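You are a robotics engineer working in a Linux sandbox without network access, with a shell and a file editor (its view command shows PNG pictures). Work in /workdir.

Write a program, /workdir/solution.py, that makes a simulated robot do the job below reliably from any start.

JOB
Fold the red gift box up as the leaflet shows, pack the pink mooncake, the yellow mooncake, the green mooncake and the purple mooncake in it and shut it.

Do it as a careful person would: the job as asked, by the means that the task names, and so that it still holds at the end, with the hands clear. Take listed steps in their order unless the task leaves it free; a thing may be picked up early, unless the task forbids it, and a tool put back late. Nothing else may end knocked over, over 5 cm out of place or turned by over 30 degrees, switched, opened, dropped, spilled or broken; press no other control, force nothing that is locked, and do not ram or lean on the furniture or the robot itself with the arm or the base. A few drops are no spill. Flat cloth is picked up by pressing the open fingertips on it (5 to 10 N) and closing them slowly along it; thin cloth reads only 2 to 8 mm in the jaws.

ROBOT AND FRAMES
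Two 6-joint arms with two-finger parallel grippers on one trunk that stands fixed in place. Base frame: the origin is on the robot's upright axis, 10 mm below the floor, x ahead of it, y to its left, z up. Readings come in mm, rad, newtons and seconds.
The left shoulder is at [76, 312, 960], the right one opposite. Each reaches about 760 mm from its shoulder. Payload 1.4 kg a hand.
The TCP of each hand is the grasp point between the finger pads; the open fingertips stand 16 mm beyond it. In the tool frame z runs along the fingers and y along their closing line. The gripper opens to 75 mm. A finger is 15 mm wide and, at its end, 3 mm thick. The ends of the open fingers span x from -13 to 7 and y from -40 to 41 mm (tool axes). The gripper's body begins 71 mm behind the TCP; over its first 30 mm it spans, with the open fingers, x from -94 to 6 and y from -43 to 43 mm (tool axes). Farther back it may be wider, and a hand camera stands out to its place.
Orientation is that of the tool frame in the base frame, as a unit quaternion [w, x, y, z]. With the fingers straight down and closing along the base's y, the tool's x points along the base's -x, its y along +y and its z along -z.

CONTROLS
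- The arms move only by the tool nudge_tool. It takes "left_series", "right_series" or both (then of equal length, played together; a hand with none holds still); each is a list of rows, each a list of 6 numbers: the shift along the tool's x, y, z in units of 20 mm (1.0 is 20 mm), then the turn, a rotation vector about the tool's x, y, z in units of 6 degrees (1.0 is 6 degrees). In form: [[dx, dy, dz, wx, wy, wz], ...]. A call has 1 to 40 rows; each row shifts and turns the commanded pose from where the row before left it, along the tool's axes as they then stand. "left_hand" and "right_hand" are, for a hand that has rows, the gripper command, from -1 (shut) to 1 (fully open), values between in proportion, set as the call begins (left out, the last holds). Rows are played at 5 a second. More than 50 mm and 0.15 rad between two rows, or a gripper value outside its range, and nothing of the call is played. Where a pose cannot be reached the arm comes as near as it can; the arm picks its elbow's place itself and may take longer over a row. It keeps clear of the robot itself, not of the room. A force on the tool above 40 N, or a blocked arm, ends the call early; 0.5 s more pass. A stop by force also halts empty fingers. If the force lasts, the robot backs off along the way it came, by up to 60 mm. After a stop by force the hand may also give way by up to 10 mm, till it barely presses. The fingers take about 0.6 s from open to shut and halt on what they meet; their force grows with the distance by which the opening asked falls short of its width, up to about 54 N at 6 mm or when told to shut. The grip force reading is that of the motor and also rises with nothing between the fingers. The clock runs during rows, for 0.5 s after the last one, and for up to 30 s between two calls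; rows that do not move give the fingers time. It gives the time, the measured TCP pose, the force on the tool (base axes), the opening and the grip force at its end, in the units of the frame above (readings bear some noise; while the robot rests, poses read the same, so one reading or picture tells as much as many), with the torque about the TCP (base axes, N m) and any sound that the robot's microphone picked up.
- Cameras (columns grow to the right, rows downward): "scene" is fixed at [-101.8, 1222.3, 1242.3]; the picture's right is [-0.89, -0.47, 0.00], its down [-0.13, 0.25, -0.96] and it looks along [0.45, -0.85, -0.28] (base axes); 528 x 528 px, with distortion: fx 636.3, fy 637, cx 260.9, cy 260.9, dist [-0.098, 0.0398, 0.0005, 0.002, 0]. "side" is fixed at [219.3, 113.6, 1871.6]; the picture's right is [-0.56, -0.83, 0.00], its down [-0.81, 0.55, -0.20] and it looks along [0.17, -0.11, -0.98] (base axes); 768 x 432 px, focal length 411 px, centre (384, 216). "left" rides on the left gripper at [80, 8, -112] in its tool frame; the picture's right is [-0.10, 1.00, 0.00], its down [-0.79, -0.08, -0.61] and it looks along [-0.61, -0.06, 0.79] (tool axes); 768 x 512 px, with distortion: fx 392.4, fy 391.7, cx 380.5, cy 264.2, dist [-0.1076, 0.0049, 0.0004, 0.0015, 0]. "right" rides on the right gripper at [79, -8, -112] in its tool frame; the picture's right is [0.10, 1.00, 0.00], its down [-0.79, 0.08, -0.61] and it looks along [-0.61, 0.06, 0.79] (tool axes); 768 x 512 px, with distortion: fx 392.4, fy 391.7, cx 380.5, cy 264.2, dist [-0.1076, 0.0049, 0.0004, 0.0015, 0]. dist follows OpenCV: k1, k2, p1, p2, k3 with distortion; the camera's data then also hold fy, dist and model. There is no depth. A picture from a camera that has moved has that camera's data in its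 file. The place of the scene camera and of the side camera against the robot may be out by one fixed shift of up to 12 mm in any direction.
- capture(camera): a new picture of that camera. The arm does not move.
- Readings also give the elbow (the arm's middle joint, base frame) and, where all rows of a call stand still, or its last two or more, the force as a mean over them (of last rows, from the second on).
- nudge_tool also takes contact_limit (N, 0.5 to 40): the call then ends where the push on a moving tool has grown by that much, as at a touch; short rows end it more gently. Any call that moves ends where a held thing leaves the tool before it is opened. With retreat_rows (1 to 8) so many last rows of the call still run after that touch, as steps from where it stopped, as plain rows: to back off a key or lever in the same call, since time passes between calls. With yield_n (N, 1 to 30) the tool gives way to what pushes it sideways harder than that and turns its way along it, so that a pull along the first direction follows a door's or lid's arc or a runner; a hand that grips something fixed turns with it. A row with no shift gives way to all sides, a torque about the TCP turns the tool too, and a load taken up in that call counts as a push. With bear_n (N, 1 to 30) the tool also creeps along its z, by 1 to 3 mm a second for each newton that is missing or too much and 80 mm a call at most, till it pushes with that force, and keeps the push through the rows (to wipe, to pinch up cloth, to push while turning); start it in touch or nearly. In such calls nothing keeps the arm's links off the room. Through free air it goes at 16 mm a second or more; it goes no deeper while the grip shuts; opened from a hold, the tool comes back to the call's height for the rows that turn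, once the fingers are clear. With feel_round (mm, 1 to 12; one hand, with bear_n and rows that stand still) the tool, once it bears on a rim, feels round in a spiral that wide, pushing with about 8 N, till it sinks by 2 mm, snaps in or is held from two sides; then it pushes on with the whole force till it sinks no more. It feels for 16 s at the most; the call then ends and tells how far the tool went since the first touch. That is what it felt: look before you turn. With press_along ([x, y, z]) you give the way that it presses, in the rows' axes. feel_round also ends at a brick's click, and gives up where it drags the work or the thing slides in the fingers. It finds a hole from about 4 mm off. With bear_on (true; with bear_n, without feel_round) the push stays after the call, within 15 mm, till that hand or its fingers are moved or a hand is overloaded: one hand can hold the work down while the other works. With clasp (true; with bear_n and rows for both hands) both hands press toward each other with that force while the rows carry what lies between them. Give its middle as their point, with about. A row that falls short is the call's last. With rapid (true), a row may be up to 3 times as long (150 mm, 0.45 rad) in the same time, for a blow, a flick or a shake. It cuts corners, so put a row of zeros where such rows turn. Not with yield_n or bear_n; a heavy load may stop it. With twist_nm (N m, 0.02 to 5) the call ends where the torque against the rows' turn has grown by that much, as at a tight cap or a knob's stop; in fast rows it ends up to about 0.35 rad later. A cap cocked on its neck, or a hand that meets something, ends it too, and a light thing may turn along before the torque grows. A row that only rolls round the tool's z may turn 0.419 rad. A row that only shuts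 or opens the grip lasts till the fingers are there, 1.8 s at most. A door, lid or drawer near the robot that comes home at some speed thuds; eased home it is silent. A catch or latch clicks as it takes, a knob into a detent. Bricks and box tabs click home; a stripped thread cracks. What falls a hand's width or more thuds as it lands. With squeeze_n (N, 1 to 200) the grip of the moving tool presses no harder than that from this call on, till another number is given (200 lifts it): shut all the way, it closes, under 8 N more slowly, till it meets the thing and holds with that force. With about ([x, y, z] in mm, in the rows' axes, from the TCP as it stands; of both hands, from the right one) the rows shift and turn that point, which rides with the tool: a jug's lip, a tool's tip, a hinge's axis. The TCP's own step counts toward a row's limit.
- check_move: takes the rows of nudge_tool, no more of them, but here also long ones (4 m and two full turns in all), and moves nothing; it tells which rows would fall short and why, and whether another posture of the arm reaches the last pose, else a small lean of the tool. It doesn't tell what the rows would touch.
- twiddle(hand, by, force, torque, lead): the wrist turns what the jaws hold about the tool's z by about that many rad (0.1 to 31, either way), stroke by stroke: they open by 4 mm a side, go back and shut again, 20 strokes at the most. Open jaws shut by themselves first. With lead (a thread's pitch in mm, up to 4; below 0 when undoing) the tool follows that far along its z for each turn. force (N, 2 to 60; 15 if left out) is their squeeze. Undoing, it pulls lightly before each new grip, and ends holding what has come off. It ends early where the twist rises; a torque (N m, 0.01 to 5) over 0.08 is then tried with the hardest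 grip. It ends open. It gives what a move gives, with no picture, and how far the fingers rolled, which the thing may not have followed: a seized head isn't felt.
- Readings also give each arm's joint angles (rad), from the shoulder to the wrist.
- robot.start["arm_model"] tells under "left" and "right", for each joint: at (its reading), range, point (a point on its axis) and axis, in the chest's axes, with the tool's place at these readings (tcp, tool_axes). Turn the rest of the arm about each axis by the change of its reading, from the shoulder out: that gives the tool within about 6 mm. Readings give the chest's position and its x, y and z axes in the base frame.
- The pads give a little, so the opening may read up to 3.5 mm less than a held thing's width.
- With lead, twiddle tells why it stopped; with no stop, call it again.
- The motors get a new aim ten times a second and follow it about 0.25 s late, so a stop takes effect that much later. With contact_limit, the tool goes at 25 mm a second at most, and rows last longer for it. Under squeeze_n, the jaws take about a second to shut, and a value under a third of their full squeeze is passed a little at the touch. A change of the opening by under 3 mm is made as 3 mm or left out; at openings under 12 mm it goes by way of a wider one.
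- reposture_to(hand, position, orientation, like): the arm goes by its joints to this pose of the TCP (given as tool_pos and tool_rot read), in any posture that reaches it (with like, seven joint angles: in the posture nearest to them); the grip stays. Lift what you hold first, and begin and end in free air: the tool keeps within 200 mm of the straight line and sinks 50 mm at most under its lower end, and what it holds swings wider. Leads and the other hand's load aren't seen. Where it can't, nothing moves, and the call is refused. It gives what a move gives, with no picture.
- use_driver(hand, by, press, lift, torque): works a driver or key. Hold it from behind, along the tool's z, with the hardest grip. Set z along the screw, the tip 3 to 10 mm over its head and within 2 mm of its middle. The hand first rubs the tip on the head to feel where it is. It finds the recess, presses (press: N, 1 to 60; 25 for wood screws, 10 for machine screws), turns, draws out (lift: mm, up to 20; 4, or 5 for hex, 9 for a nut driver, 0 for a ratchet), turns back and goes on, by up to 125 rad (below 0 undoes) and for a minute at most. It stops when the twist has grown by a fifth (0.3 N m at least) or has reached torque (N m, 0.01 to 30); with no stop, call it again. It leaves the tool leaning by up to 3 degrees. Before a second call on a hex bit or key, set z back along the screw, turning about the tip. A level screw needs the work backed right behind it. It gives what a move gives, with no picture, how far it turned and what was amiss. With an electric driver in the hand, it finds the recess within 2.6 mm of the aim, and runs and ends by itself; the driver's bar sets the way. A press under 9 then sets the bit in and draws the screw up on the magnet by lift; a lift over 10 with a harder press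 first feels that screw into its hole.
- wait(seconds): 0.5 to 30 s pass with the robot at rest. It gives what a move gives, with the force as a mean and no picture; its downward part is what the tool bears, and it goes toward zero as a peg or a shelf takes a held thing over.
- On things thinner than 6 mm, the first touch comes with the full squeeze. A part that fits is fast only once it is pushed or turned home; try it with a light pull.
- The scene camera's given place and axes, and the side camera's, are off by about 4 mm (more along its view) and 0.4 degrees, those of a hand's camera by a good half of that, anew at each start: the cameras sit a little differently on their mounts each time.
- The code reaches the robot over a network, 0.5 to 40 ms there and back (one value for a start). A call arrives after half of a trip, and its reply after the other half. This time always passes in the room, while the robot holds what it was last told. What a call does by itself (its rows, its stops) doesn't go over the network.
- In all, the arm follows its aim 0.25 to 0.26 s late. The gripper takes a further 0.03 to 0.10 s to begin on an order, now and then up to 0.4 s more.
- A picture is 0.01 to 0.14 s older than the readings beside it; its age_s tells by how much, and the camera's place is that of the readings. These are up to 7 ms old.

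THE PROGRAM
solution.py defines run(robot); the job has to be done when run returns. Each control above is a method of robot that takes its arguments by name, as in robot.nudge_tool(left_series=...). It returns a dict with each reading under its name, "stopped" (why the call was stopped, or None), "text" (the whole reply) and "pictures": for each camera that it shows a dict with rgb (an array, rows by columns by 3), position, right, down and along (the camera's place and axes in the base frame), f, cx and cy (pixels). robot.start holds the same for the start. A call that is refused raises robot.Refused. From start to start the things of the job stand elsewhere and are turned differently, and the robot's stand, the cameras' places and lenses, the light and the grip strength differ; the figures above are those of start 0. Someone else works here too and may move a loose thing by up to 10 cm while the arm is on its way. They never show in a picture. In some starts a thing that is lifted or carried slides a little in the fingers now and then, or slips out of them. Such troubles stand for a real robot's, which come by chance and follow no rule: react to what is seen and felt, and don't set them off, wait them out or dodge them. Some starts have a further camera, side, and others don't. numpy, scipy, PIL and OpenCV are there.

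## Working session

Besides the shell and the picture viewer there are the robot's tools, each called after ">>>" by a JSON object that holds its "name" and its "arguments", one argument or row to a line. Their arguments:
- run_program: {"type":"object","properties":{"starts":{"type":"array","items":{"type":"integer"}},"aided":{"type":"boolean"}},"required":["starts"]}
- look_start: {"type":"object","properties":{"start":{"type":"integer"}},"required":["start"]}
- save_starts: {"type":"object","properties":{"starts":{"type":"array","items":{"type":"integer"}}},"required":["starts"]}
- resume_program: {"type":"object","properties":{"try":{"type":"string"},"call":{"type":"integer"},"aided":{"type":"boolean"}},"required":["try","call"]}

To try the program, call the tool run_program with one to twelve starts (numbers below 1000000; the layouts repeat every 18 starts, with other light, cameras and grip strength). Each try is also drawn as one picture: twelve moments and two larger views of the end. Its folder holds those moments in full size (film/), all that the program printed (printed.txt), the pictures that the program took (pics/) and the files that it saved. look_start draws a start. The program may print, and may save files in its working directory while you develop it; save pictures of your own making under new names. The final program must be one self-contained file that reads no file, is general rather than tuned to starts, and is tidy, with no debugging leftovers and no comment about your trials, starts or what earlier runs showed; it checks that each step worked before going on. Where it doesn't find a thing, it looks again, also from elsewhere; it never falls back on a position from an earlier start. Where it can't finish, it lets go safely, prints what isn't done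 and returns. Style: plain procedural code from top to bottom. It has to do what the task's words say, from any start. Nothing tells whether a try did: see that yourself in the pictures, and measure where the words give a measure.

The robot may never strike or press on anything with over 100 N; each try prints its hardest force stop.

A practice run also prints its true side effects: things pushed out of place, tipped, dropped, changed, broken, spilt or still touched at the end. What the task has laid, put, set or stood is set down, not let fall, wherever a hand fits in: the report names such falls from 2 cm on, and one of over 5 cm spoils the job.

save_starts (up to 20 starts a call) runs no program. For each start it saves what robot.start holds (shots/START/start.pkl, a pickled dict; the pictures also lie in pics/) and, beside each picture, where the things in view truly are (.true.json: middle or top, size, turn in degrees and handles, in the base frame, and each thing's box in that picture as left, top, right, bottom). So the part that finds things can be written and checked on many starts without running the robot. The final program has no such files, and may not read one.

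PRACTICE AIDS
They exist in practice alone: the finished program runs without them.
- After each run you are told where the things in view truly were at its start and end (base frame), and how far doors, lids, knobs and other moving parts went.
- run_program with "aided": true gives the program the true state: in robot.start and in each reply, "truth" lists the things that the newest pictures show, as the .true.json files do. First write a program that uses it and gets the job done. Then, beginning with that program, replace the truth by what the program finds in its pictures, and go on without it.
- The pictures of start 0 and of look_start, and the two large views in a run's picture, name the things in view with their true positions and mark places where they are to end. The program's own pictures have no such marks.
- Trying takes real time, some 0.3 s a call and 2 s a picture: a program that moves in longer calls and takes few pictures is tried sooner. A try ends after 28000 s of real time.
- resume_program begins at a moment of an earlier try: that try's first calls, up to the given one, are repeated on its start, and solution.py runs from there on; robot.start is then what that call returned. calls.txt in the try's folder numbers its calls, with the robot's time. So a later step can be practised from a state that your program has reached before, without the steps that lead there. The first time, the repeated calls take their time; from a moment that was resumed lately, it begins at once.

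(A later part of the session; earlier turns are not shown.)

```bash
cd /workdir && cat q w s; cat mk.py; wc -l src/*; cat src/a_core.py
```

```text
#!/bin/bash
python3 sm.py $1 | sed -E 's/ [0-9]+:([LR][BF]E[-0-9+]+,?)+//g; s/(left|right) hand out of reach, approached as far as the arm can[^*]*/OOR \1 /g; s/MISHAP a hand could not get to where it was sent//g' | cut -c1-700
#!/bin/bash
# w run from to [full]
awk -v a=$2 -v b=$3 '{n=$1+0; if(n>0)k=n} k>=a && k<=b' runs/$1*/out.txt | grep -v "stand_b\|look_ar\| park" | if [ -z "$4" ]; then sed 's/e([^)]*)F([^)]*)//g'; else cat; fi | sed 's/ hand out of reach, approached as far as the arm can//; s/  */ /g' | cut -c1-170
#!/bin/bash
# s [run] [pattern] [tail]
r=${1:--}; [ "$r" = - ] && r=$(ls runs | tail -1 | cut -c1-3)
for d in runs/$r*; do echo "== $d"; grep -E "${2:-LOOK|UNFIN|END|spot|SOUND|REFUS}" $d/out.txt | tail -${3:-200} | cut -c1-${4:-170}; done
import sys,pickle,glob,zlib
# mk.py exp [run call]
def source(exp): return ''.join(open(f).read() for f in sorted(glob.glob('/workdir/src/*.py')))+open(f'/workdir/exp/{exp}.py').read()
if __name__=='__main__':
    s=source(sys.argv[1]);S=[]
    for r,c in zip(sys.argv[2::2],sys.argv[3::2]):
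        L=pickle.load(open(glob.glob(f'runs/{r}*')[0]+'/log.pkl','rb'))
        e=[e for e in L if e['n']==int(c)][-1];p=[e for e in L if e['n']<=int(c) and 'left_tool_pos' in e][-1]
        S.append((list(p['left_tool_pos'])+list(p['right_tool_pos']),zlib.compress(e['saved'])))
    if S: s+='\nSAVED=%r\n'%S
    open('solution.py','w').write(s)
  378 src/a_core.py
  202 src/b_see.py
  126 src/b_table.py
  135 src/c_look.py
  150 src/d_cakes.py
  114 src/e_place.py
  194 src/f_walls.py
  130 src/g_sides.py
   55 src/h_pack.py
  106 src/i_lid.py
   50 src/y_run.py
  131 src/z_dev.py
 1771 total
"""Fold the red gift box as its leaflet shows, pack the four mooncakes and shut it.

Lengths are in mm. The box frame has its origin on the table under the middle of the box's
floor, with u to the box's right and v toward its lid.
"""
import cv2
import numpy as np
from scipy.ndimage import map_coordinates
from scipy.optimize import least_squares
from scipy.spatial.transform import Rotation

HANDS = ("left", "right")
SIDE = {"left": -1, "right": 1}
OTHER = {"left": "right", "right": "left"}


class Unfinished(Exception):
    """A step that cannot be completed."""


def until(done, count, trouble):
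    """Number the attempts at a step till it is done, and give up when they have run out."""
    for attempt in range(count):
        if done():
            return
        yield attempt
    if not done():
        raise Unfinished(trouble)


# ---------------------------------------------------------------- rotations

DOWN = np.diag([-1.0, 1.0, -1.0])
UP = np.array([0.0, 0.0, 1.0])
FREE = np.zeros(3)


def rot(vector):
    return cv2.Rodrigues(np.asarray(vector, float))[0]


def unrot(matrix):
    return Rotation.from_matrix(matrix).as_rotvec()


def turn(axis, degrees):
    return rot(np.eye(3)["xyz".index(axis)] * np.radians(degrees))


def cos(degrees):
    return np.cos(np.radians(degrees))


def sin(degrees):
    return np.sin(np.radians(degrees))


def wrap(degrees, period=360):
    return (degrees + period / 2) % period - period / 2


def between(a, marks, values):
    """Interpolate between tuples."""
    return np.array([np.interp(a, marks, column) for column in zip(*values)])


# ---------------------------------------------------------------- the blank

CARD = 2.5


def cut_blank():
    """Each panel's parent, a point on its crease, the way it extends from there, and its outline."""
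    def both(half):
        return half + [(-u, v) for u, v in half[::-1]]

    panels = {
        "floor": (None, None, None, both([(88.5, -64), (88.5, 64)])),
        "front wall": ("floor", (0, -64), (0, -1), both([(4, -113), (12.5, -122.7), (86, -122.7), (86, -64)])),
        "back wall": ("floor", (0, 64), (0, 1), both([(86, 64), (86, 122.7)])),
        "lid": ("back wall", (0, 122.7), (0, 1), both([(78, 122.7), (78, 246.3)])),
        "tuck flap": ("lid", (0, 246.3), (0, 1), both([(73, 246.3), (73, 280), (70, 290), (62, 297.5), (52, 300.3)])),
    }
    ear = [(85.2, 68.2), (141.5, 68.2), (145.7, 72.5), (145.7, 104.6), (120.7, 118.4), (85.2, 120.7)]
    wing = [(77.5, 125), (87, 127.3), (97, 134), (107, 144.6), (117, 159.7), (126.6, 178.4), (126.6, 224.3),
            (77.5, 241.5)]
    for side, s in SIDE.items():
        for name, parent, outline in (
                ("outer wall", "floor", [(88.5, -66.3), (146.5, -66.3), (146.5, 66.3), (88.5, 66.3)]),
                ("wall top", side + " outer wall", [(146.5, -61.8), (153, -61.8), (153, 61.8), (146.5, 61.8)]),
                ("inner wall", side + " wall top", [(153, -61.6), (210.3, -58.7), (210.3, 58.7), (153, 61.6)]),
                ("front ear", "front wall", [(u, -v) for u, v in ear]),
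                ("back ear", "back wall", ear),
                ("lid wing", "lid", wing)):
            panels[f"{side} {name}"] = (parent, (s * outline[0][0], 0), (s, 0), [(s * u, v) for u, v in outline])
    return panels


PANELS = cut_blank()
CREASES = list(PANELS)[1:]

# ---------------------------------------------------------------- what the pictures tell
# One vector holds the box's place (x, y, table height, heading in degrees), its creases' angles
# (degrees), each arm's errors (joint zeros, then its mount's shift and tilt, then its camera's
# tilt, in mrad and mm), each fixed camera's errors, and the leeway granted to each hand's newest picture.

BOX = np.arange(4)
FOLD = {name: 4 + i for i, name in enumerate(CREASES)}
ERRORS = {"left": np.arange(20, 35), "right": np.arange(35, 50), "scene": np.arange(50, 56), "side": np.arange(56, 62)}
LEEWAY = {"left": np.arange(62, 68), "right": np.arange(68, 74)}
ARM_DOUBT = [30, 30, 30, 60, 50, 60, 8, 5, 5, 10, 15, 5, 4, 4, 4]
CAMERA_DOUBT = [8, 8, 8, 7, 7, 7]
ARM_USUAL = [0, 0, 0, 0, 0, 0, 7, 0, 0, 0, -18, 0, 0, 0, 0]
FIRST_BELIEF = np.r_[450, 0, 740, np.zeros(17), ARM_USUAL * 2, np.zeros(24)]
FIRST_DOUBT = np.r_[30, 30, 20, 5, [0.01] * 16, ARM_DOUBT * 2, CAMERA_DOUBT * 2, [1, 1, 1, 4, 4, 4] * 2]
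belief = FIRST_BELIEF.copy()
covariance = np.diag(FIRST_DOUBT ** 2)


def doubt(indices, amount):
    """Allow for these figures having changed by about this much."""
    covariance[indices, indices] += np.square(amount)


def angle(crease):
    return belief[FOLD[crease]]


def settle(angles):
    """Note creases that are known to stay at these angles."""
    for name, degrees in angles.items():
        belief[FOLD[name]] = degrees
        notes["settled"].add(name)


def panel_frames(state):
    """For each panel, the rotation and shift that take its flat outline into the base frame."""
    frames = {"floor": (turn("z", state[3]), state[:3] + CARD / 2 * UP)}
    for name in CREASES:
        parent, crease, way, _ = PANELS[name]
        rotation, shift = frames[parent]
        fold = rot(np.array([way[1], -way[0], 0]) * np.radians(state[FOLD[name]]))
        crease = np.array([*crease, 0])
        frames[name] = (rotation @ fold, shift + rotation @ (crease - fold @ crease))
    return frames


# ---------------------------------------------------------------- the arms
# A pose is the place of the point between the fingers' ends, and the tool's axes.

TIP = 16
SINKING = 80  # mm a second at most
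JOINT_LOW = np.array([-2.583, -1.535, 0.035, -1.535, 0.035, -2.059])
JOINT_HIGH = np.array([3.019, 2.059, 3.054, 1.535, 3.106, 2.059])
STIFFNESS = np.array([80, 80, 80, 10, 10, 10]) * 1000.0  # N mm per rad
FRICTION = np.array([6, 19, 14, 15, 15, 17]) / 1000      # rad that a joint trails its aim
SAG = np.array([0, -2, -2, 0, 0, 0]) / 1000              # rad
PLAY = np.array([4, 3, 0, 3.5, 4.5, 4]) / 1000           # rad that a link trails its motor
FLEX = np.array([0, 1.8, 0.5, 21, 16, 0]) / 1000         # rad per N m of the arm's own weight
arms = {hand: {} for hand in HANDS}
notes = {"clicks": 0, "holder": None, "tabs": {"left": 0, "right": 0}, "settled": set(), "scrapes": 0, "done": []}


def forward(hand, joints):
    """The nominal pose at these joint angles, and the torque of the arm's weight on each joint."""
    s = -SIDE[hand]
    points = np.array([[60, 0, 919], [80, 0, 960], [80, 0, 1224], [325, 0, 1284], [364.5, 0, 1210], [325, 0, 1175],
                       [281, 0, 1027.7]]) + [0, 300 * s, 0]
    axes = np.array([[0, 0, -s], [0, 1, 0], [0, 1, 0], [0, 1, 0], [s, 0, 0], [0, 0, s]], float)
    tool = DOWN
    for i, change in enumerate(joints - np.array([0, 0, 1, 1, 1, 0]) * np.pi / 2):
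        step = rot(axes[i] * change)
        points[i + 1:] = points[i] + (points[i + 1:] - points[i]) @ step.T
        axes[i + 1:] = axes[i + 1:] @ step.T
        tool = step @ tool
    centres = np.array([points[0], points[1:3].mean(0), points[2:4].mean(0), points[3], points[4],
                        points[6] + tool @ [-30, 0, -120]])
    borne = np.triu(np.ones((6, 6))) * [0, 11.8, 9.8, 4.4, 3.9, 7.8]
    moment = (borne @ centres - borne.sum(1)[:, None] * points[:6]) / 1000
    return points[6], tool, moment[:, 0] * axes[:, 1] - moment[:, 1] * axes[:, 0]


def inverse(hand, place, tool):
    """The nominal joint angles for a pose, and how far they are from a limit (below 0: out of reach)."""
    s = -SIDE[hand]
    wrist = place + tool @ [-44, 0, -182.3] - [60, 300 * s, 960]
    bearing = np.arctan2(wrist[1], wrist[0])
    local = rot([0, 0, -bearing]) @ tool @ DOWN
    pitch = np.arctan2(local[0, 2], local[2, 2])
    roll = -np.arcsin(np.clip(local[1, 2], -1, 1))
    spin = np.arctan2(local[1, 0], local[1, 1])
    out, up = np.hypot(wrist[0], wrist[1]) - 20 + 74 * np.sin(pitch), wrist[2] + 74 * np.cos(pitch)
    span, upper, fore = np.hypot(out, up), 264, np.hypot(245, 60)
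    bend = np.arccos(np.clip((span ** 2 - upper ** 2 - fore ** 2) / (2 * upper * fore), -1, 1))
    shoulder = np.arctan2(out, up) - np.arctan2(fore * np.sin(bend), upper + fore * np.cos(bend))
    elbow = bend + np.arctan2(60, 245)
    joints = np.array([-s * bearing, shoulder, elbow, np.pi + pitch - shoulder - elbow, np.pi / 2 + s * roll, s * spin])
    return joints, min((joints - JOINT_LOW).min(), (JOINT_HIGH - joints).min(), (512 - span) / 100)


def true_pose(hand, joints, drift, state):
    """Where the hand really is when its joints read so, having last moved the way of drift."""
    error = state[ERRORS[hand]]
    place, tool, _ = forward(hand, joints + error[:6] / 1000 + FLEX * forward(hand, joints)[2] - PLAY * drift)
    mount, tilt = np.array([60, -300 * SIDE[hand], 920]), rot(error[9:12] / 1000)
    return mount + error[6:9] + tilt @ (place - mount), tilt @ tool


def joints_for(hand, place, tool, *_):
    """The joint readings that really bring the hand to a pose, and how far they are from a limit."""
    error = belief[ERRORS[hand]]
    mount, tilt = np.array([60, -300 * SIDE[hand], 920]), rot(error[9:12] / 1000)
    joints, margin = inverse(hand, mount + tilt.T @ (place - mount - error[6:9]), tilt.T @ tool)
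    stretched = margin < min((joints - JOINT_LOW).min(), (JOINT_HIGH - joints).min())
    joints = joints - error[:6] / 1000
    joints -= FLEX * forward(hand, joints)[2]
    return joints, min((joints - JOINT_LOW).min(), (JOINT_HIGH - joints).min(), margin if stretched else np.inf)


def take_readings(reply):
    notes["clicks"] += sum(line.count("click") for line in reply.get("text", "").splitlines() if line.startswith("heard"))
    for hand, arm in arms.items():
        tool = Rotation.from_quat(np.roll(reply[hand + "_tool_rot"], -1)).as_matrix()
        arm["read"] = (np.array(reply[hand + "_tool_pos"]) + TIP * tool[:, 2], tool)
        arm["joints"] = inverse(hand, *arm["read"])[0]
        arm["force"] = np.array(reply[hand + "_contact_force"])
        arm["torque"] = np.array(reply[hand + "_wrist_torque"])
        arm["gap"] = reply[hand + "_finger_gap"]


def where(hand):
    return true_pose(hand, arms[hand]["joints"], arms[hand]["drift"], belief)


def aim_of(hand):
    return true_pose(hand, arms[hand]["aim"], 0, belief)


def start_afresh(robot, hands=HANDS):
    """Tell hands to be where they have got to, so that their commands are known again after a stop."""
    for hand in hands:
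        arm = arms[hand]
        place, tool = arm["read"]
        arm.update(told=arm["read"], aim=arm["joints"], drift=np.zeros(6), push=FREE, unsure=False)
        try:
            robot.reposture_to(hand=hand, position=(place - TIP * tool[:, 2]).tolist(), like=np.insert(arm["joints"], 2, 0).tolist(),
                               orientation=np.roll(Rotation.from_matrix(tool).as_quat(), 1).tolist())
        except robot.Refused:
            say('REFUSED')
            arm["unsure"] = True


def command_for(hand, place, tool, push, lead):
    """The pose to tell a soft arm so that it gets to this one and pushes with this force.

    lead is 1 to make up for the joints' friction, 0 to let it hold them where they are.
    """
    arm = arms[hand]
    joints = np.clip(joints_for(hand, place, tool)[0], JOINT_LOW, JOINT_HIGH)
    arm["drift"] = np.clip(arm["drift"] + 8 * lead * (joints - arm["aim"]) / FRICTION, -1, 1)
    arm["aim"], arm["push"] = joints, push
    told = joints + SAG + (lead * FRICTION + PLAY) * arm["drift"]
    if push.any():
        here = forward(hand, joints)[0]
        told += [(forward(hand, joints + step)[0] - here) @ push for step in np.eye(6) * 1e-4] / STIFFNESS * 1e4
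    return forward(hand, np.clip(told, JOINT_LOW + 0.01, JOINT_HIGH - 0.01))[:2]


def eased(hand, place, tool, push):
    """A goal with the hand turned as little as it takes to be within the arm's reach."""
    for _ in range(12):
        if joints_for(hand, place, tool)[1] > 0.02:
            break
        tool = max((turn(axis, way) @ tool for axis in "xyz" for way in (-2, 2)), key=lambda axes: joints_for(hand, place, axes)[1])
    return place, tool, push


def blend(first, second, share):
    return first[0] + (second[0] - first[0]) * share, first[1] @ rot(unrot(first[1].T @ second[1]) * share)


def steps_between(first, second, length, swing):
    return int(max(np.linalg.norm(second[0] - first[0]) / length,
                   np.linalg.norm(unrot(first[1].T @ second[1])) / swing)) + 1


def move(robot, ways, speed=150, rest=0.0, gap=None, lead=1, **options):
    """Move hands, in step, through their lists of a place, the tool's axes and the push (N) to give there."""
    poses = {hand: [(*aim_of(hand), arms[hand]["push"])] for hand in ways}
    for goals in zip(*ways.values()):
        legs = {hand: (poses[hand][-1], eased(hand, *goal)) for hand, goal in zip(ways, goals)}
        count = max(max(steps_between(old, new, speed / 5, 0.12), int(np.linalg.norm(new[2] - old[2]) / 10) + 1,
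                        int((old[0][2] - new[0][2]) / (SINKING / 5)) + 1) for old, new in legs.values())
        for hand, (old, new) in legs.items():
            poses[hand] += [(*blend(old, new, share), old[2] + (new[2] - old[2]) * share)
                            for share in np.linspace(0, 1, count + 1)[1:]]
    for hand in ways:
        if min(joints_for(hand, *pose)[1] for pose in poses[hand][1:]) < -0.25:
            raise Unfinished(f"the {hand} hand cannot reach far enough")
    rows = {hand: [] for hand in ways}
    for goals in list(zip(*poses.values()))[1:]:
        legs = {hand: (arms[hand]["told"], command_for(hand, *goal, lead)) for hand, goal in zip(ways, goals)}
        parts = max(steps_between(*leg, 46, 0.145) for leg in legs.values())
        for hand, leg in legs.items():
            for part in range(parts):
                (old, old_tool), (new, new_tool) = arms[hand]["told"], blend(*leg, (part + 1) / parts)
                shift = old_tool.T @ (new - TIP * new_tool[:, 2] - old + TIP * old_tool[:, 2])
                rows[hand].append(np.r_[shift / 20, np.degrees(unrot(old_tool.T @ new_tool)) / 6].tolist())
                arms[hand]["told"] = (new, new_tool)
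    for hand in ways:
        rows[hand] += [[0.0] * 6] * round(rest * 5)
        if gap is not None:
            options[hand + "_hand"] = gap / 37.5 - 1
    for first in range(0, len(rows[hand]), 40):
        reply = robot.nudge_tool(**{hand + "_series": rows[hand][first:first + 40] for hand in ways}, **options)
        take_readings(reply)
        if reply["stopped"] or "out of reach" in reply["text"]:
            start_afresh(robot)
            notes["scrapes"] += "robot's body" in reply["text"]
            if "left the tool" in (reply["stopped"] or ""):
                break
            raise Unfinished(reply["stopped"] or "a hand could not get to where it was sent")
    return reply


def grip(robot, hand, gap, squeeze=200, seconds=0.8):
    """Open or shut a hand that stands still; give the reply."""
    reply = robot.nudge_tool(**{hand + "_series": [[0.0] * 6] * round(seconds * 5), hand + "_hand": gap / 37.5 - 1},
                             squeeze_n=squeeze)
    take_readings(reply)
    if reply["stopped"]:
        start_afresh(robot)
    return reply


def sole(tool):
    """How far the lowest corner of the shut fingers' end lies below its middle."""
    return np.array([0, 0, 5.5 * abs(tool[2, 0]) + 3 * abs(tool[2, 1])])


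def box_pose(hand, place, attitude=(0, 0, 0), push=(0, 0, 0), jaw=0, box=belief):
    """A goal in the box frame, mirrored for the left hand so that u counts toward the hand's own side.

    The attitude is in degrees: from pointing down with the jaws closing along u, the hand spins (its
    camera outward), leans (its fingers inward) and rakes (its fingers toward the lid). The point
    placed lies jaw mm along the closing line, toward the outer finger.
    """
    (spin, lean, rake), s, heading = attitude, SIDE[hand], turn("z", box[3])
    tool = heading @ turn("z", 90) @ turn("x", s * lean) @ turn("y", -rake) @ turn("z", s * spin) @ DOWN
    mirrored = heading * [s, 1, 1]
    return box[:3] + mirrored @ place + s * jaw * tool[:, 1] + sole(tool), tool, mirrored @ push


def in_box(hand):
    """Where the fingers' end is, in the same mirrored box frame."""
    place, tool = where(hand)
    return turn("z", -belief[3]) @ (place - sole(tool) - belief[:3]) * [SIDE[hand], 1, 1]


def go(robot, hands, *goals, **options):
    """Move one hand, or both alike, through goals given as for box_pose."""
    hands = [hands] if hands in HANDS else hands
    move(robot, {hand: [box_pose(hand, *goal) for goal in goals] for hand in hands}, **options)


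def shifted(hand, pose, shift=(0, 0, 0), push=(0, 0, 0)):
    """A goal that lies this far from a pose, in the mirrored box frame."""
    mirrored = turn("z", belief[3]) * [SIDE[hand], 1, 1]
    return pose[0] + mirrored @ shift, pose[1], mirrored @ push


def hinged(pose, v, z, degrees, push=(0, 0, 0)):
    """A goal that is a pose swung, top toward the box's front, about a line along u."""
    heading = turn("z", belief[3])
    centre, swing = belief[:3] + heading @ [0, v, z], heading @ turn("x", degrees) @ heading.T
    return centre + swing @ (pose[0] - centre), swing @ pose[1], heading @ push
```

```bash
cd /workdir && cat src/b_see.py src/b_table.py src/c_look.py
```

```text
# ---------------------------------------------------------------- seeing

def corners(xs, ys, zs):
    return np.array([(x, y, z) for x in xs for y in ys for z in zs], float)


FINGER_SECTIONS = [corners((x, 6), (0, y), (z,)) for x, y, z in ((-5, 3, 0), (-32, 8, -28), (-45, 12, -38), (-95, 24, -66))]
HAND_BODY = [corners((-95, 6), (-62, 62), (-66, -105)), corners((-80, -8), (-36, 36), (-100, -270)),
             corners((68, 104), (-18, 18), (-124, -158)), corners((-10, 80), (-8, 8), (-135, -160))]


def hand_solids(hand):
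    """Convex pieces that cover a hand and its forearm as they now stand."""
    place, tool = where(hand)
    fingers = [(np.vstack(pair) + [0, arms[hand]["gap"] / 2, 0]) * [1, s, 1]
               for s in (-1, 1) for pair in zip(FINGER_SECTIONS, FINGER_SECTIONS[1:])]
    solids = [place + piece @ tool.T for piece in fingers + HAND_BODY]
    swing, shoulder = np.degrees(arms[hand]["joints"][:2])
    mount = np.array([60, -300 * SIDE[hand], 960])
    elbow = mount + turn("z", SIDE[hand] * swing) @ [20 + 264 * sin(shoulder), 0, 264 * cos(shoulder)]
    cube = corners(*[(-45, 45)] * 3)
    return solids + [np.vstack([elbow + cube, end + cube]) for end in (mount, place + tool @ [-44, 0, -182] + [0, 0, 70])]


def camera_pose(shot, state):
    """The camera's real place and axes for a picture."""
    camera, axes = shot["camera"], np.array([shot["right"], shot["down"], shot["along"]]).T
    error = state[ERRORS[camera]]
    if camera not in HANDS:
        return shot["position"] + error[:3], rot(error[3:] / 1000) @ axes
    (read_place, read_tool), leeway = shot["read"], state[LEEWAY[camera]]
    place, tool = true_pose(camera, shot["joints"], shot["drift"], state)
    tool = tool @ rot(leeway[3:] / 1000)
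    return (place + leeway[:3] + tool @ (read_tool.T @ (shot["position"] - read_place) + arms[camera]["mount"]),
            tool @ rot(error[12:] / 1000) @ read_tool.T @ axes)


def project(shot, pose, points):
    """Pixels of base-frame points; those far outside the view stay outside it."""
    local = (points - pose[0]) @ pose[1]
    depth = np.maximum(local[..., 2], 5)
    x, y = local[..., 0] / depth, local[..., 1] / depth
    if shot.get("dist") is not None:
        k1, k2, p1, p2, k3 = shot["dist"]
        near = np.sqrt(np.minimum(1, 2.2 / (x * x + y * y + 1e-9)))
        a, b = x * near, y * near
        r = a * a + b * b
        gain = 1 + k1 * r + k2 * r ** 2 + k3 * r ** 3
        x, y = x * gain + 2 * p1 * a * b + p2 * (r + 2 * a * a), y * gain + p1 * (r + 2 * b * b) + 2 * p2 * a * b
    return np.stack([shot["f"] * x + shot["cx"], shot.get("fy", shot["f"]) * y + shot["cy"]], -1)


def pick(image, pixels, outside=0):
    return map_coordinates(image, [pixels[..., 1], pixels[..., 0]], output=float, order=1, cval=outside)


def redness(rgb):
    smooth = cv2.GaussianBlur(rgb.astype(np.float32), (0, 0), 0.7)
    return (smooth[..., 0] - smooth[..., 1:].max(-1)) / (smooth[..., 0] + 25)


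def develop(camera, picture):
    """Add to a picture where it is red, how far each pixel is from a red edge, and what the arms hide."""
    shot = dict(picture, camera=camera, position=np.array(picture["position"], float))
    if camera in HANDS:
        arm = arms[camera]
        shot.update(read=arm["read"], joints=arm["joints"], drift=arm["drift"])
    pose = camera_pose(shot, belief)
    hidden = np.zeros(shot["rgb"].shape[:2], np.uint8)
    for hand in HANDS:
        for solid in hand_solids(hand)[:7 if hand == camera else None]:
            if ((solid - pose[0]) @ pose[1][:, 2]).max() > 20:
                cv2.fillConvexPoly(hidden, cv2.convexHull(np.int32(project(shot, pose, solid))), 1)
    shot["hidden"] = cv2.dilate(hidden, np.ones((21, 21) if camera in HANDS else (9, 9), np.uint8))
    shot["red"] = red = np.uint8(redness(shot["rgb"]) > 0.3)
    outside, inside = (cv2.distanceTransform(mask, cv2.DIST_L2, 5) for mask in (1 - red, red))
    shot["edge"] = cv2.GaussianBlur(np.clip(outside - inside + red - 0.5, -200, 200).astype(np.float32), (0, 0), 1)
    shot["vote"] = cv2.resize((2.0 * red - 1) * (1 - shot["hidden"]), None, fx=0.25, fy=0.25, interpolation=cv2.INTER_AREA)
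    shot["vote"] *= (4 * np.linalg.norm(pose[0] - belief[:3]) / shot["f"]) ** 2
    return shot


def photograph(robot, camera):
    return develop(camera, robot.capture(camera=camera)["pictures"][camera])


def rim_points(outline):
    """Points along a panel's edges, on both its faces."""
    outline = np.array(outline, float)
    points = np.vstack([np.linspace(a, b, int(np.linalg.norm(b - a) / 6) + 2)[1:-1]
                        for a, b in zip(outline, np.roll(outline, 1, 0))])
    return np.array([(u, v, z) for u, v in points for z in (-0.6, CARD / 2)])


FACES = {name: np.array([(u, v, z) for z in (-0.6, CARD / 2) for u, v in panel[3]]) for name, panel in PANELS.items()}
RIMS = {name: rim_points(panel[3]) for name, panel in PANELS.items()}


def silhouette(shot, state, scale=1.0):
    """The pixels that the card would cover."""
    pose, frames = camera_pose(shot, state), panel_frames(state)
    mask = np.zeros([round(size * scale) for size in shot["red"].shape], np.uint8)
    points = np.vstack([FACES[name] @ rotation.T + shift for name, (rotation, shift) in frames.items()])
    pixels = np.int32(((project(shot, pose, points) + 0.5) * scale - 0.5) * 8)
    for name, faces in zip(frames, np.split(pixels, np.cumsum([len(FACES[name]) for name in frames]))):
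        for face in np.split(faces, 2) if name == "front wall" else [cv2.convexHull(faces)]:
            cv2.fillPoly(mask, [face], 1, shift=3)
    return mask


def overlap(shots, state):
    """How much more red than other colour the card would cover, in square mm."""
    return sum((silhouette(shot, state, 0.25) * shot["vote"]).sum() for shot in shots)


def climb(shots, state, strides):
    """Change figures, by ever smaller shares of their strides, while that makes the card cover more red."""
    best = overlap(shots, state)
    for share in (2, 1, 0.5, 0.25):
        before = -np.inf
        while best > before:
            before = best
            for index, stride in strides.items():
                for step in (share * stride, -share * stride):
                    trial = state + step * np.eye(len(state))[index]
                    score = overlap(shots, trial)
                    if score > best + 40:
                        best, state = score, trial
    return state


def rim_pixels(shot, state):
    frames = panel_frames(state)
    points = np.vstack([RIMS[name] @ rotation.T + shift for name, (rotation, shift) in frames.items()])
    return project(shot, camera_pose(shot, state), points)


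def outline_in_view(shot, state):
    """Which rim points lie on the silhouette's edge, clear of slits and of the arms."""
    mask = cv2.morphologyEx(silhouette(shot, state), cv2.MORPH_CLOSE, np.ones((7, 7), np.uint8))
    pixels = rim_pixels(shot, state)
    return (pick(cv2.blur(mask.astype(np.float32), (3, 3)), pixels, 1) < 0.85) & (pick(shot["hidden"], pixels, 1) == 0)


def agreement(shot, state):
    """The share of the expected outline that lies on a red edge, and how many points were in view."""
    misses = pick(shot["edge"], rim_pixels(shot, state)[outline_in_view(shot, state)])
    return (np.abs(misses) < 2.5).sum() / max(len(misses), 1), len(misses)


def fit(shots, free, guess=None, reaches=(24, 16, 10, 6, 4, 3, 2, 2)):
    """Adjust the free figures till the card's outline lies on the red edges; give them and their covariance."""
    free = np.r_[free, LEEWAY["left"], LEEWAY["right"]]
    state = (belief if guess is None else guess).copy()
    prior = np.linalg.inv(covariance[np.ix_(free, free)])
    for reach in reaches:
        normal, pull = prior.copy(), prior @ (belief - state)[free]
        for shot in shots:
            seen = outline_in_view(shot, state)
            pixels = rim_pixels(shot, state)[seen]
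            misses = pick(shot["edge"], pixels)
            slope = np.stack([(pick(shot["edge"], pixels + d, np.nan) - pick(shot["edge"], pixels - d, np.nan)) / 2
                              for d in np.eye(2)], -1)
            slope = np.nan_to_num(slope)
            weight = 0.15 / (1 + (misses / reach) ** 2) ** 2
            weight *= pick(shot["hidden"], pixels - slope * misses[:, None], 1) == 0
            rates = np.zeros((len(pixels), len(free)))
            for column, index in enumerate(free):
                if index < 20 or index in ERRORS[shot["camera"]] or index in LEEWAY.get(shot["camera"], ()):
                    moved = rim_pixels(shot, state + 0.01 * np.eye(len(state))[index])[seen]
                    rates[:, column] = ((moved - pixels) * slope).sum(1) * 100
            normal += rates.T @ (rates * weight[:, None])
            pull -= rates.T @ (misses * weight)
        state[free] += np.linalg.solve(normal, pull)
    return state, np.linalg.inv(normal)[:-12, :-12]


def accept(free, state, spread):
    belief[free] = state[free]
    covariance[free, :] = covariance[:, free] = 0
    covariance[np.ix_(free, free)] = spread


def find_fingertips(picture):
    """How far a hand's camera sits from its stated place, from where it shows the open fingers' ends."""
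    place, tool = picture["read"]
    pose = (np.array(picture["position"]), np.array([picture["right"], picture["down"], picture["along"]]).T)
    ends = np.array([place + tool @ [8.5, s * 38.5, -2.5] for s in (-1, 1)])
    found = []
    for s, pixel in zip((-1, 1), project(picture, pose, ends)):
        zoom = np.array([[3, 0, 3 * (40 - pixel[0])], [0, 3, 3 * (28 - pixel[1])]])
        patch = np.log(cv2.warpAffine(picture["rgb"].max(-1).astype(np.float32), zoom, (240, 222)) + 25)
        finger = np.zeros((90, 120), np.float32)
        shape = np.array([(-1.5, 0), (2, 0), (16, 22), (22, 40), (-5, 40), (-6, 22), (-5, 9)]) * [s, 1] + [20, 6]
        cv2.fillPoly(finger, [np.int32(shape * 3)], 1)
        finger = cv2.GaussianBlur(finger, (0, 0), 7.5) - cv2.GaussianBlur(finger, (0, 0), 2.1)
        best = cv2.minMaxLoc(cv2.matchTemplate(patch, finger - finger.mean(), cv2.TM_CCORR))[3]
        found.append(pixel + np.array(best) / 3 - [20, 22])
    result = least_squares(lambda shift: (project(picture, pose, ends - tool @ shift) - found).ravel(), np.zeros(3))
    return result.x if np.abs(result.fun).max() < 1.5 else None




# ---------------------------------------------------------------- the table and what stands on it

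CELL = 5
GRID = np.stack(np.meshgrid(np.arange(0, 1000, CELL), np.arange(-900, 900, CELL), indexing="ij"), -1).astype(float)
CHEST = 165
LEAFLET_WIDTH = 420
CAKE = corners((-24, 24), (-24, 24), (0, 24))
CAKE_HUES = {"pink": (346, 22, 0.15), "yellow": (47, 18, 0.3), "green": (115, 35, 0.16), "purple": (272, 32, 0.17)}
cakes = {}


def cells(points):
    """Places on the table as pixels of a map of it."""
    return (points[..., 1::-1] - GRID[0, 0, ::-1]) / CELL


def lifted(points, height=0.0):
    return np.concatenate([points, np.full(points.shape[:-1] + (1,), belief[2] + height)], -1)


def footprint(state):
    """A map of how high the card stands over each place."""
    heights = np.zeros(GRID.shape[:2], np.float32)
    faces = [FACES[name] @ rotation.T + shift for name, (rotation, shift) in panel_frames(state).items()]
    for face in sorted(faces, key=lambda face: face[:, 2].max()):
        cv2.fillConvexPoly(heights, cv2.convexHull(np.int32(cells(face).round())), face[:, 2].max() - state[2])
    return heights


def colour_steps(shots):
    """A map of the changes of colour along x and y on which the pictures agree at the table's height."""
    total, views = 0, 0
    for shot in shots:
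        pixels = project(shot, camera_pose(shot, belief), lifted(GRID))
        seen = cv2.erode(np.float32(pick(shot["hidden"], pixels, 1) == 0), np.ones((7, 7)))[..., None]
        plan = np.log(cv2.remap(cv2.GaussianBlur(np.float32(shot["rgb"]), (0, 0), 1), np.float32(pixels), None, 1) + 10)
        steps = np.dstack(np.gradient(cv2.GaussianBlur(plan - 0.7 * plan.mean(-1)[..., None], (0, 0), 1), axis=(0, 1)))
        total, views = total + seen * steps / np.maximum(np.linalg.norm(steps, axis=-1)[..., None], 0.02), views + seen
    return total / (views + 1) * (cv2.dilate(footprint(belief), np.ones((9, 9))) == 0)[..., None]


def find_table(shots):
    """Note the table's near and side edges, and the foot of the leaflet."""
    steps, middle = colour_steps(shots), (belief[:3] + turn("z", belief[3]) @ [0, 60, 0])[:2]
    local = GRID - [500, 0]
    depth, across = local[:, 0, 0], local[0, :, 1]

    def turned(yaw):
        points = middle + local @ turn("z", -yaw)[:2, :2]
        x, y = (cv2.remap(part, np.float32(cells(points)), None, 1) for part in np.split(steps, 2, -1))
        return points, cos(yaw) * x + sin(yaw) * y, cos(yaw) * y - sin(yaw) * x

    tables, leaflets = [], []
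    for yaw in range(-55, 56):
        _, ahead, aside = turned(yaw)
        front = np.linalg.norm(ahead[:, abs(across) < 550].sum(1), axis=-1) * (depth < -40) * (depth > -400)
        sides = np.linalg.norm(aside[abs(depth - 100) < 300].sum(0), axis=-1)
        lines = front, sides * (across < -250), sides * (across > 250)
        tables.append((sum(map(max, lines)), yaw, [depth[front.argmax()], across[lines[1].argmax()], -across[lines[2].argmax()]]))
    _, table_yaw, offsets = max(tables)
    inward = np.array([[1, 0], [0, 1], [0, -1]]) @ turn("z", -table_yaw)[:2, :2]
    notes["edges"] = inward, inward @ middle + offsets
    for yaw in range(table_yaw - 24, table_yaw + 25, 2):
        points, ahead, _ = turned(yaw)
        line = np.linalg.norm(cv2.blur(ahead, (LEAFLET_WIDTH // CELL, 1)), axis=-1) * (on_table(points) > 200) * (depth > 120)[:, None]
        leaflets.append((line.max(), yaw, points.reshape(-1, 2)[line.argmax()]))
    _, yaw, foot = max(leaflets)
    behind, along = np.moveaxis((GRID - foot) @ turn("z", yaw)[:2, :2], -1, 0)
    notes["leaflet"] = np.float32((behind > -15) * (abs(along) < LEAFLET_WIDTH / 2 + 10) * np.clip(2 * behind + 30, 20, 320))


def on_table(points):
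    """How far places lie inside the table's edges."""
    inward, offsets = notes["edges"]
    return (points[..., :2] @ inward.T - offsets).min(-1)


def cake_corners(cake):
    return CAKE @ turn("z", -cake[2]) + [cake[0], cake[1], belief[2]]


def colour_patches(shot, colour, bright=0.0):
    """The outlines of a picture's patches of a mooncake's colour, or of their bright parts; the table is taken as grey."""
    pixels = project(shot, camera_pose(shot, belief), lifted(GRID[(on_table(GRID) > 0) & (notes["leaflet"] == 0)][::7]))
    pixels = np.int32(pixels[pick(shot["hidden"] | shot["red"], pixels, 1) == 0])
    grey = np.median(shot["rgb"][pixels[:, 1], pixels[:, 0]], axis=0) if len(pixels) > 20 else np.array([160, 155, 140])
    hue, strength, value = cv2.split(cv2.cvtColor(cv2.GaussianBlur(np.float32(shot["rgb"] / grey), (0, 0), 0.8), cv2.COLOR_RGB2HSV))
    wanted, spread, least = CAKE_HUES[colour]
    strength *= value / (value + 0.15)
    card = cv2.dilate(np.uint8((abs(wrap(hue - 3)) < 10) & (strength > 0.42)), np.ones((5, 5)))
    mask = cv2.morphologyEx(np.uint8((abs(wrap(hue - wanted)) < spread) & (strength > least) & (card == 0)), cv2.MORPH_OPEN, np.ones((3, 3)))
    mask &= value >= bright * cv2.dilate(value * mask, np.ones((61, 61)))
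    outlines = cv2.findContours(mask, cv2.RETR_EXTERNAL, cv2.CHAIN_APPROX_SIMPLE)[0]
    return [cv2.convexHull(outline)[:, 0] for outline in outlines if cv2.contourArea(outline) > 60]


def sightings(shot, colour):
    """Each place and turn at which a mooncake, or else its lit top, would look like a patch in the picture, and its blur in mm."""
    pose, found = camera_pose(shot, belief), []
    places = GRID[(on_table(GRID) > 0) & (notes["leaflet"] < 40) & (np.hypot(*GRID.T).T < 900)]
    ways = np.array([cos(np.arange(0, 360, 15)), sin(np.arange(0, 360, 15))])
    for bright, part in ((0, slice(None)), (0.7, slice(1, None, 2))):
        pixels = project(shot, pose, lifted(places, CAKE[part, 2].mean()))
        for outline in [] if found else colour_patches(shot, colour, bright):
            extent = (outline @ ways).max(0)
            place = places[np.linalg.norm(pixels - (outline.min(0) + outline.max(0)) / 2, axis=1).argmin()]

            def misses(cake):
                apart = (project(shot, pose, cake_corners(cake)[part]) @ ways).max(0) - extent
                return apart - np.clip(apart.mean(), -1.5, 1.5)

            size = extent.mean()
            if np.abs(misses([*place, 0])).max() < 0.6 * size:
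                best = min((least_squares(misses, [*place, yaw], max_nfev=15) for yaw in (10, 40, 70)), key=lambda fit: fit.cost)
                if best.fun.std() < 0.4 + 0.035 * size and abs(best.fun.mean()) < 0.05 * size:
                    found.append((best.x, 28 / size * (1 + bright + best.fun.std())))
    return found


def spot_cake(shots, colour):
    """The place and turn of a mooncake on which most pictures agree, from the sharpest of them."""
    seen = [sighting for shot in shots for sighting in sightings(shot, colour)]
    groups = [[other for other in seen if np.linalg.norm((other[0] - cake)[:2]) < 35] for cake, _ in seen]
    return min(max(groups, key=lambda group: sum(1 / blur for _, blur in group)), key=lambda s: s[1])[0] if seen else None


# ---------------------------------------------------------------- looking about

def park(robot, hands, **options):
    move(robot, {hand: [(np.array([230, -430 * SIDE[hand], 960]), DOWN, FREE)] for hand in hands}, speed=220, **options)


def fixed_cameras(robot):
    return [camera for camera in ("scene", "side") if camera in robot.start["pictures"]]


def look_around(robot, x, y, z, outward, tilt):
    """Pictures from both hands, held alike over the table."""
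    move(robot, {hand: [(np.array([x, -y * s, z]), turn("z", -outward * s) @ turn("y", -tilt) @ DOWN, FREE)]
                 for hand, s in SIDE.items()}, speed=220, rest=0.4)
    return [photograph(robot, hand) for hand in HANDS]


def find_blank(shots):
    """Set the belief to where the flat blank shows; tell whether it was found."""
    guesses = [np.r_[x + 60 * sin(heading), y - 60 * cos(heading), belief[2], heading, belief[4:]]
               for x in (350, 450, 550) for y in range(-400, 401, 100) for heading in range(-180, 180, 30)]
    guesses.sort(key=lambda state: -overlap(shots, state))
    guesses = [next(state for state in guesses if state[3] == heading) for heading in range(-180, 180, 30)]
    belief[:] = max((climb(shots, state, {0: 20, 1: 20, 3: 6}) for state in guesses), key=lambda state: overlap(shots, state))
    return overlap(shots, belief) > 60000


def learn_from(shot):
    """Refine the box's place and the errors of one camera and its arm."""
    free = np.r_[BOX, 20:62]
    for reaches in ((24, 16, 10, 6, 4, 3, 2, 2), (60, 50, 40, 30, 24, 16, 10, 6, 4, 3, 2, 2)):
        state, spread = fit([shot], free, reaches=reaches)
        share, count = agreement(shot, state)
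        say('   learn', shot['camera'], '%.2f' % share, count, state[:4])
        if share > 0.8 and count > 80:
            return accept(free, state, spread)


def calibrate(robot, hand):
    """Learn an arm's errors from its camera's views of the flat blank; give the pictures."""
    middle = np.r_[belief[:3] + turn("z", belief[3]) @ [0, 40, 0] - [40, 0, 0], -90]
    shots = []
    for view in (((150, -20, 170), (0, 10, 10)), ((60, 0, 150), (50, 10, 10)), ((60, 80, 110), (10, 15, 25)),
                 ((130, 40, 70), (-30, 45, 0)), ((170, 0, 60), (0, 5, 10)), ((40, -50, 80), (90, 25, 0)),
                 ((50, 0, 70), (80, 10, 20)), ((60, 0, 60), (0, 20, 15)), ((180, 0, 70), (0, 62, 5)),
                 ((245, 10, 185), (80, 45, 0))):
        goal = box_pose(hand, *view, box=middle)
        if joints_for(hand, *goal)[1] > 0.03:
            move(robot, {hand: [goal]}, speed=220, rest=0.2, gap=0)
            shots.append(photograph(robot, hand))
            learn_from(shots[-1])
    park(robot, [hand])
    return shots


def survey(robot):
    """Find the blank and learn the errors of the arms and cameras from it; give the pictures."""
    belief[:], covariance[:] = FIRST_BELIEF, np.diag(FIRST_DOUBT ** 2)
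    shots = look_around(robot, 230, 430, 960, 0, 0) + [photograph(robot, camera) for camera in fixed_cameras(robot)]
    shots += look_around(robot, 350, 260, 1010, 0, 30) + look_around(robot, 330, 200, 980, -35, 10)
    for hand in HANDS:
        found = [find_fingertips(shot) for shot in shots if shot["camera"] == hand]
        say('mount', found)
        arms[hand]["mount"] = np.median([shift for shift in found if shift is not None] or [FREE], axis=0)
    park(robot, HANDS)
    if not find_blank(shots):
        raise Unfinished("the flat box was not found")
    say('found', belief[:4], overlap(shots, belief))
    for shot in sorted(shots[::-1], key=lambda shot: shot["camera"] in HANDS):
        learn_from(shot)
    return shots + calibrate(robot, "left") + calibrate(robot, "right")


def find_things(robot):
    shots = survey(robot)
    first = next(shot for shot in shots if shot["camera"] == "scene")
    if agreement(photograph(robot, "scene"), belief)[0] < agreement(first, belief)[0] - 0.2:
        say('   RESURVEY')
        shots = survey(robot)  # the blank was moved meanwhile
    find_table(shots)
    for colour in SLOTS:
        cakes[colour] = spot_cake(shots, colour)
        if cakes[colour] is None:
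            find_cake(robot, colour)


def stand_by(robot, hands):
    """Take hands to either side of the box, where their cameras see it."""
    middle = np.r_[np.clip(belief[0], 340, 430), np.clip(belief[1], -130, 130), belief[2], -90]
    move(robot, {hand: [box_pose(hand, (245, 10, 185), (80, 45, 0), box=middle)] for hand in hands}, speed=200, rest=0.2, gap=0, squeeze_n=200)


def look(robot, expected={}, slid=4):
    """Bring the box's place and creases up to date; those that were worked on are expected at these angles."""
    hands = [hand for hand in HANDS if hand != notes["holder"]]
    stand_by(robot, hands)
    start_afresh(robot, [hand for hand in hands if arms[hand]["unsure"]])
    shots = [photograph(robot, camera) for camera in hands + fixed_cameras(robot)]
    worked, before = [FOLD[name] for name in expected if name not in notes["settled"]], belief.copy()
    free = [0, 1, 3] + [FOLD[name] for name in CREASES if name not in notes["settled"]]
    belief[worked] = [expected[CREASES[index - 4]] for index in worked]
    doubt([0, 1, 3], [slid, slid, slid / 2])
    doubt([FOLD[name] for name in ("front wall", "back wall", "lid")], 5)
    doubt([FOLD[name] for name in CREASES if 5 < abs(angle(name)) < 70], 4)
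    doubt(worked, 15)
    strides = {0: 2 * slid, 1: 2 * slid, 3: slid / 2} | dict.fromkeys(worked, 20)
    guesses = [climb(shots, belief + (before - belief) * share, strides) for share in (0, 0.5, 1)[:1 + 2 * len(worked)]]
    plain, other = (fit(shots, free, guess, (10, 6, 4, 3, 2, 2)) for guess in (belief, max(guesses, key=lambda guess: overlap(shots, guess))))
    accept(free, *(other if overlap(shots, other[0]) > overlap(shots, plain[0]) + 400 else plain))
    return shots


def withdraw(robot):
    """Let go of the card with both hands, and take them up and away from it."""
    for hand in sorted(HANDS, key=lambda hand: hand == notes["holder"]):
        place, tool = where(hand)
        back = -40 * tool[:, 2] * [place[0] > 380, 1, 1]
        move(robot, {hand: [(place + 2 * UP, tool, FREE)]}, gap=min(arms[hand]["gap"] + 20, 75), squeeze_n=200, rest=0.4)
        move(robot, {hand: [(place + back + rise * UP, tool, FREE) for rise in (15, 60)]}, speed=80)
    notes["holder"] = None


def work(robot, action, hand, expected, slid=4):
    """Do a piece of folding with one hand, and look at what has come of it."""
    try:
        action(robot, hand)
    except Unfinished as trouble:
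        say('MISHAP', trouble)
        withdraw(robot)
        slid = 15
    look(robot, expected, slid)
```

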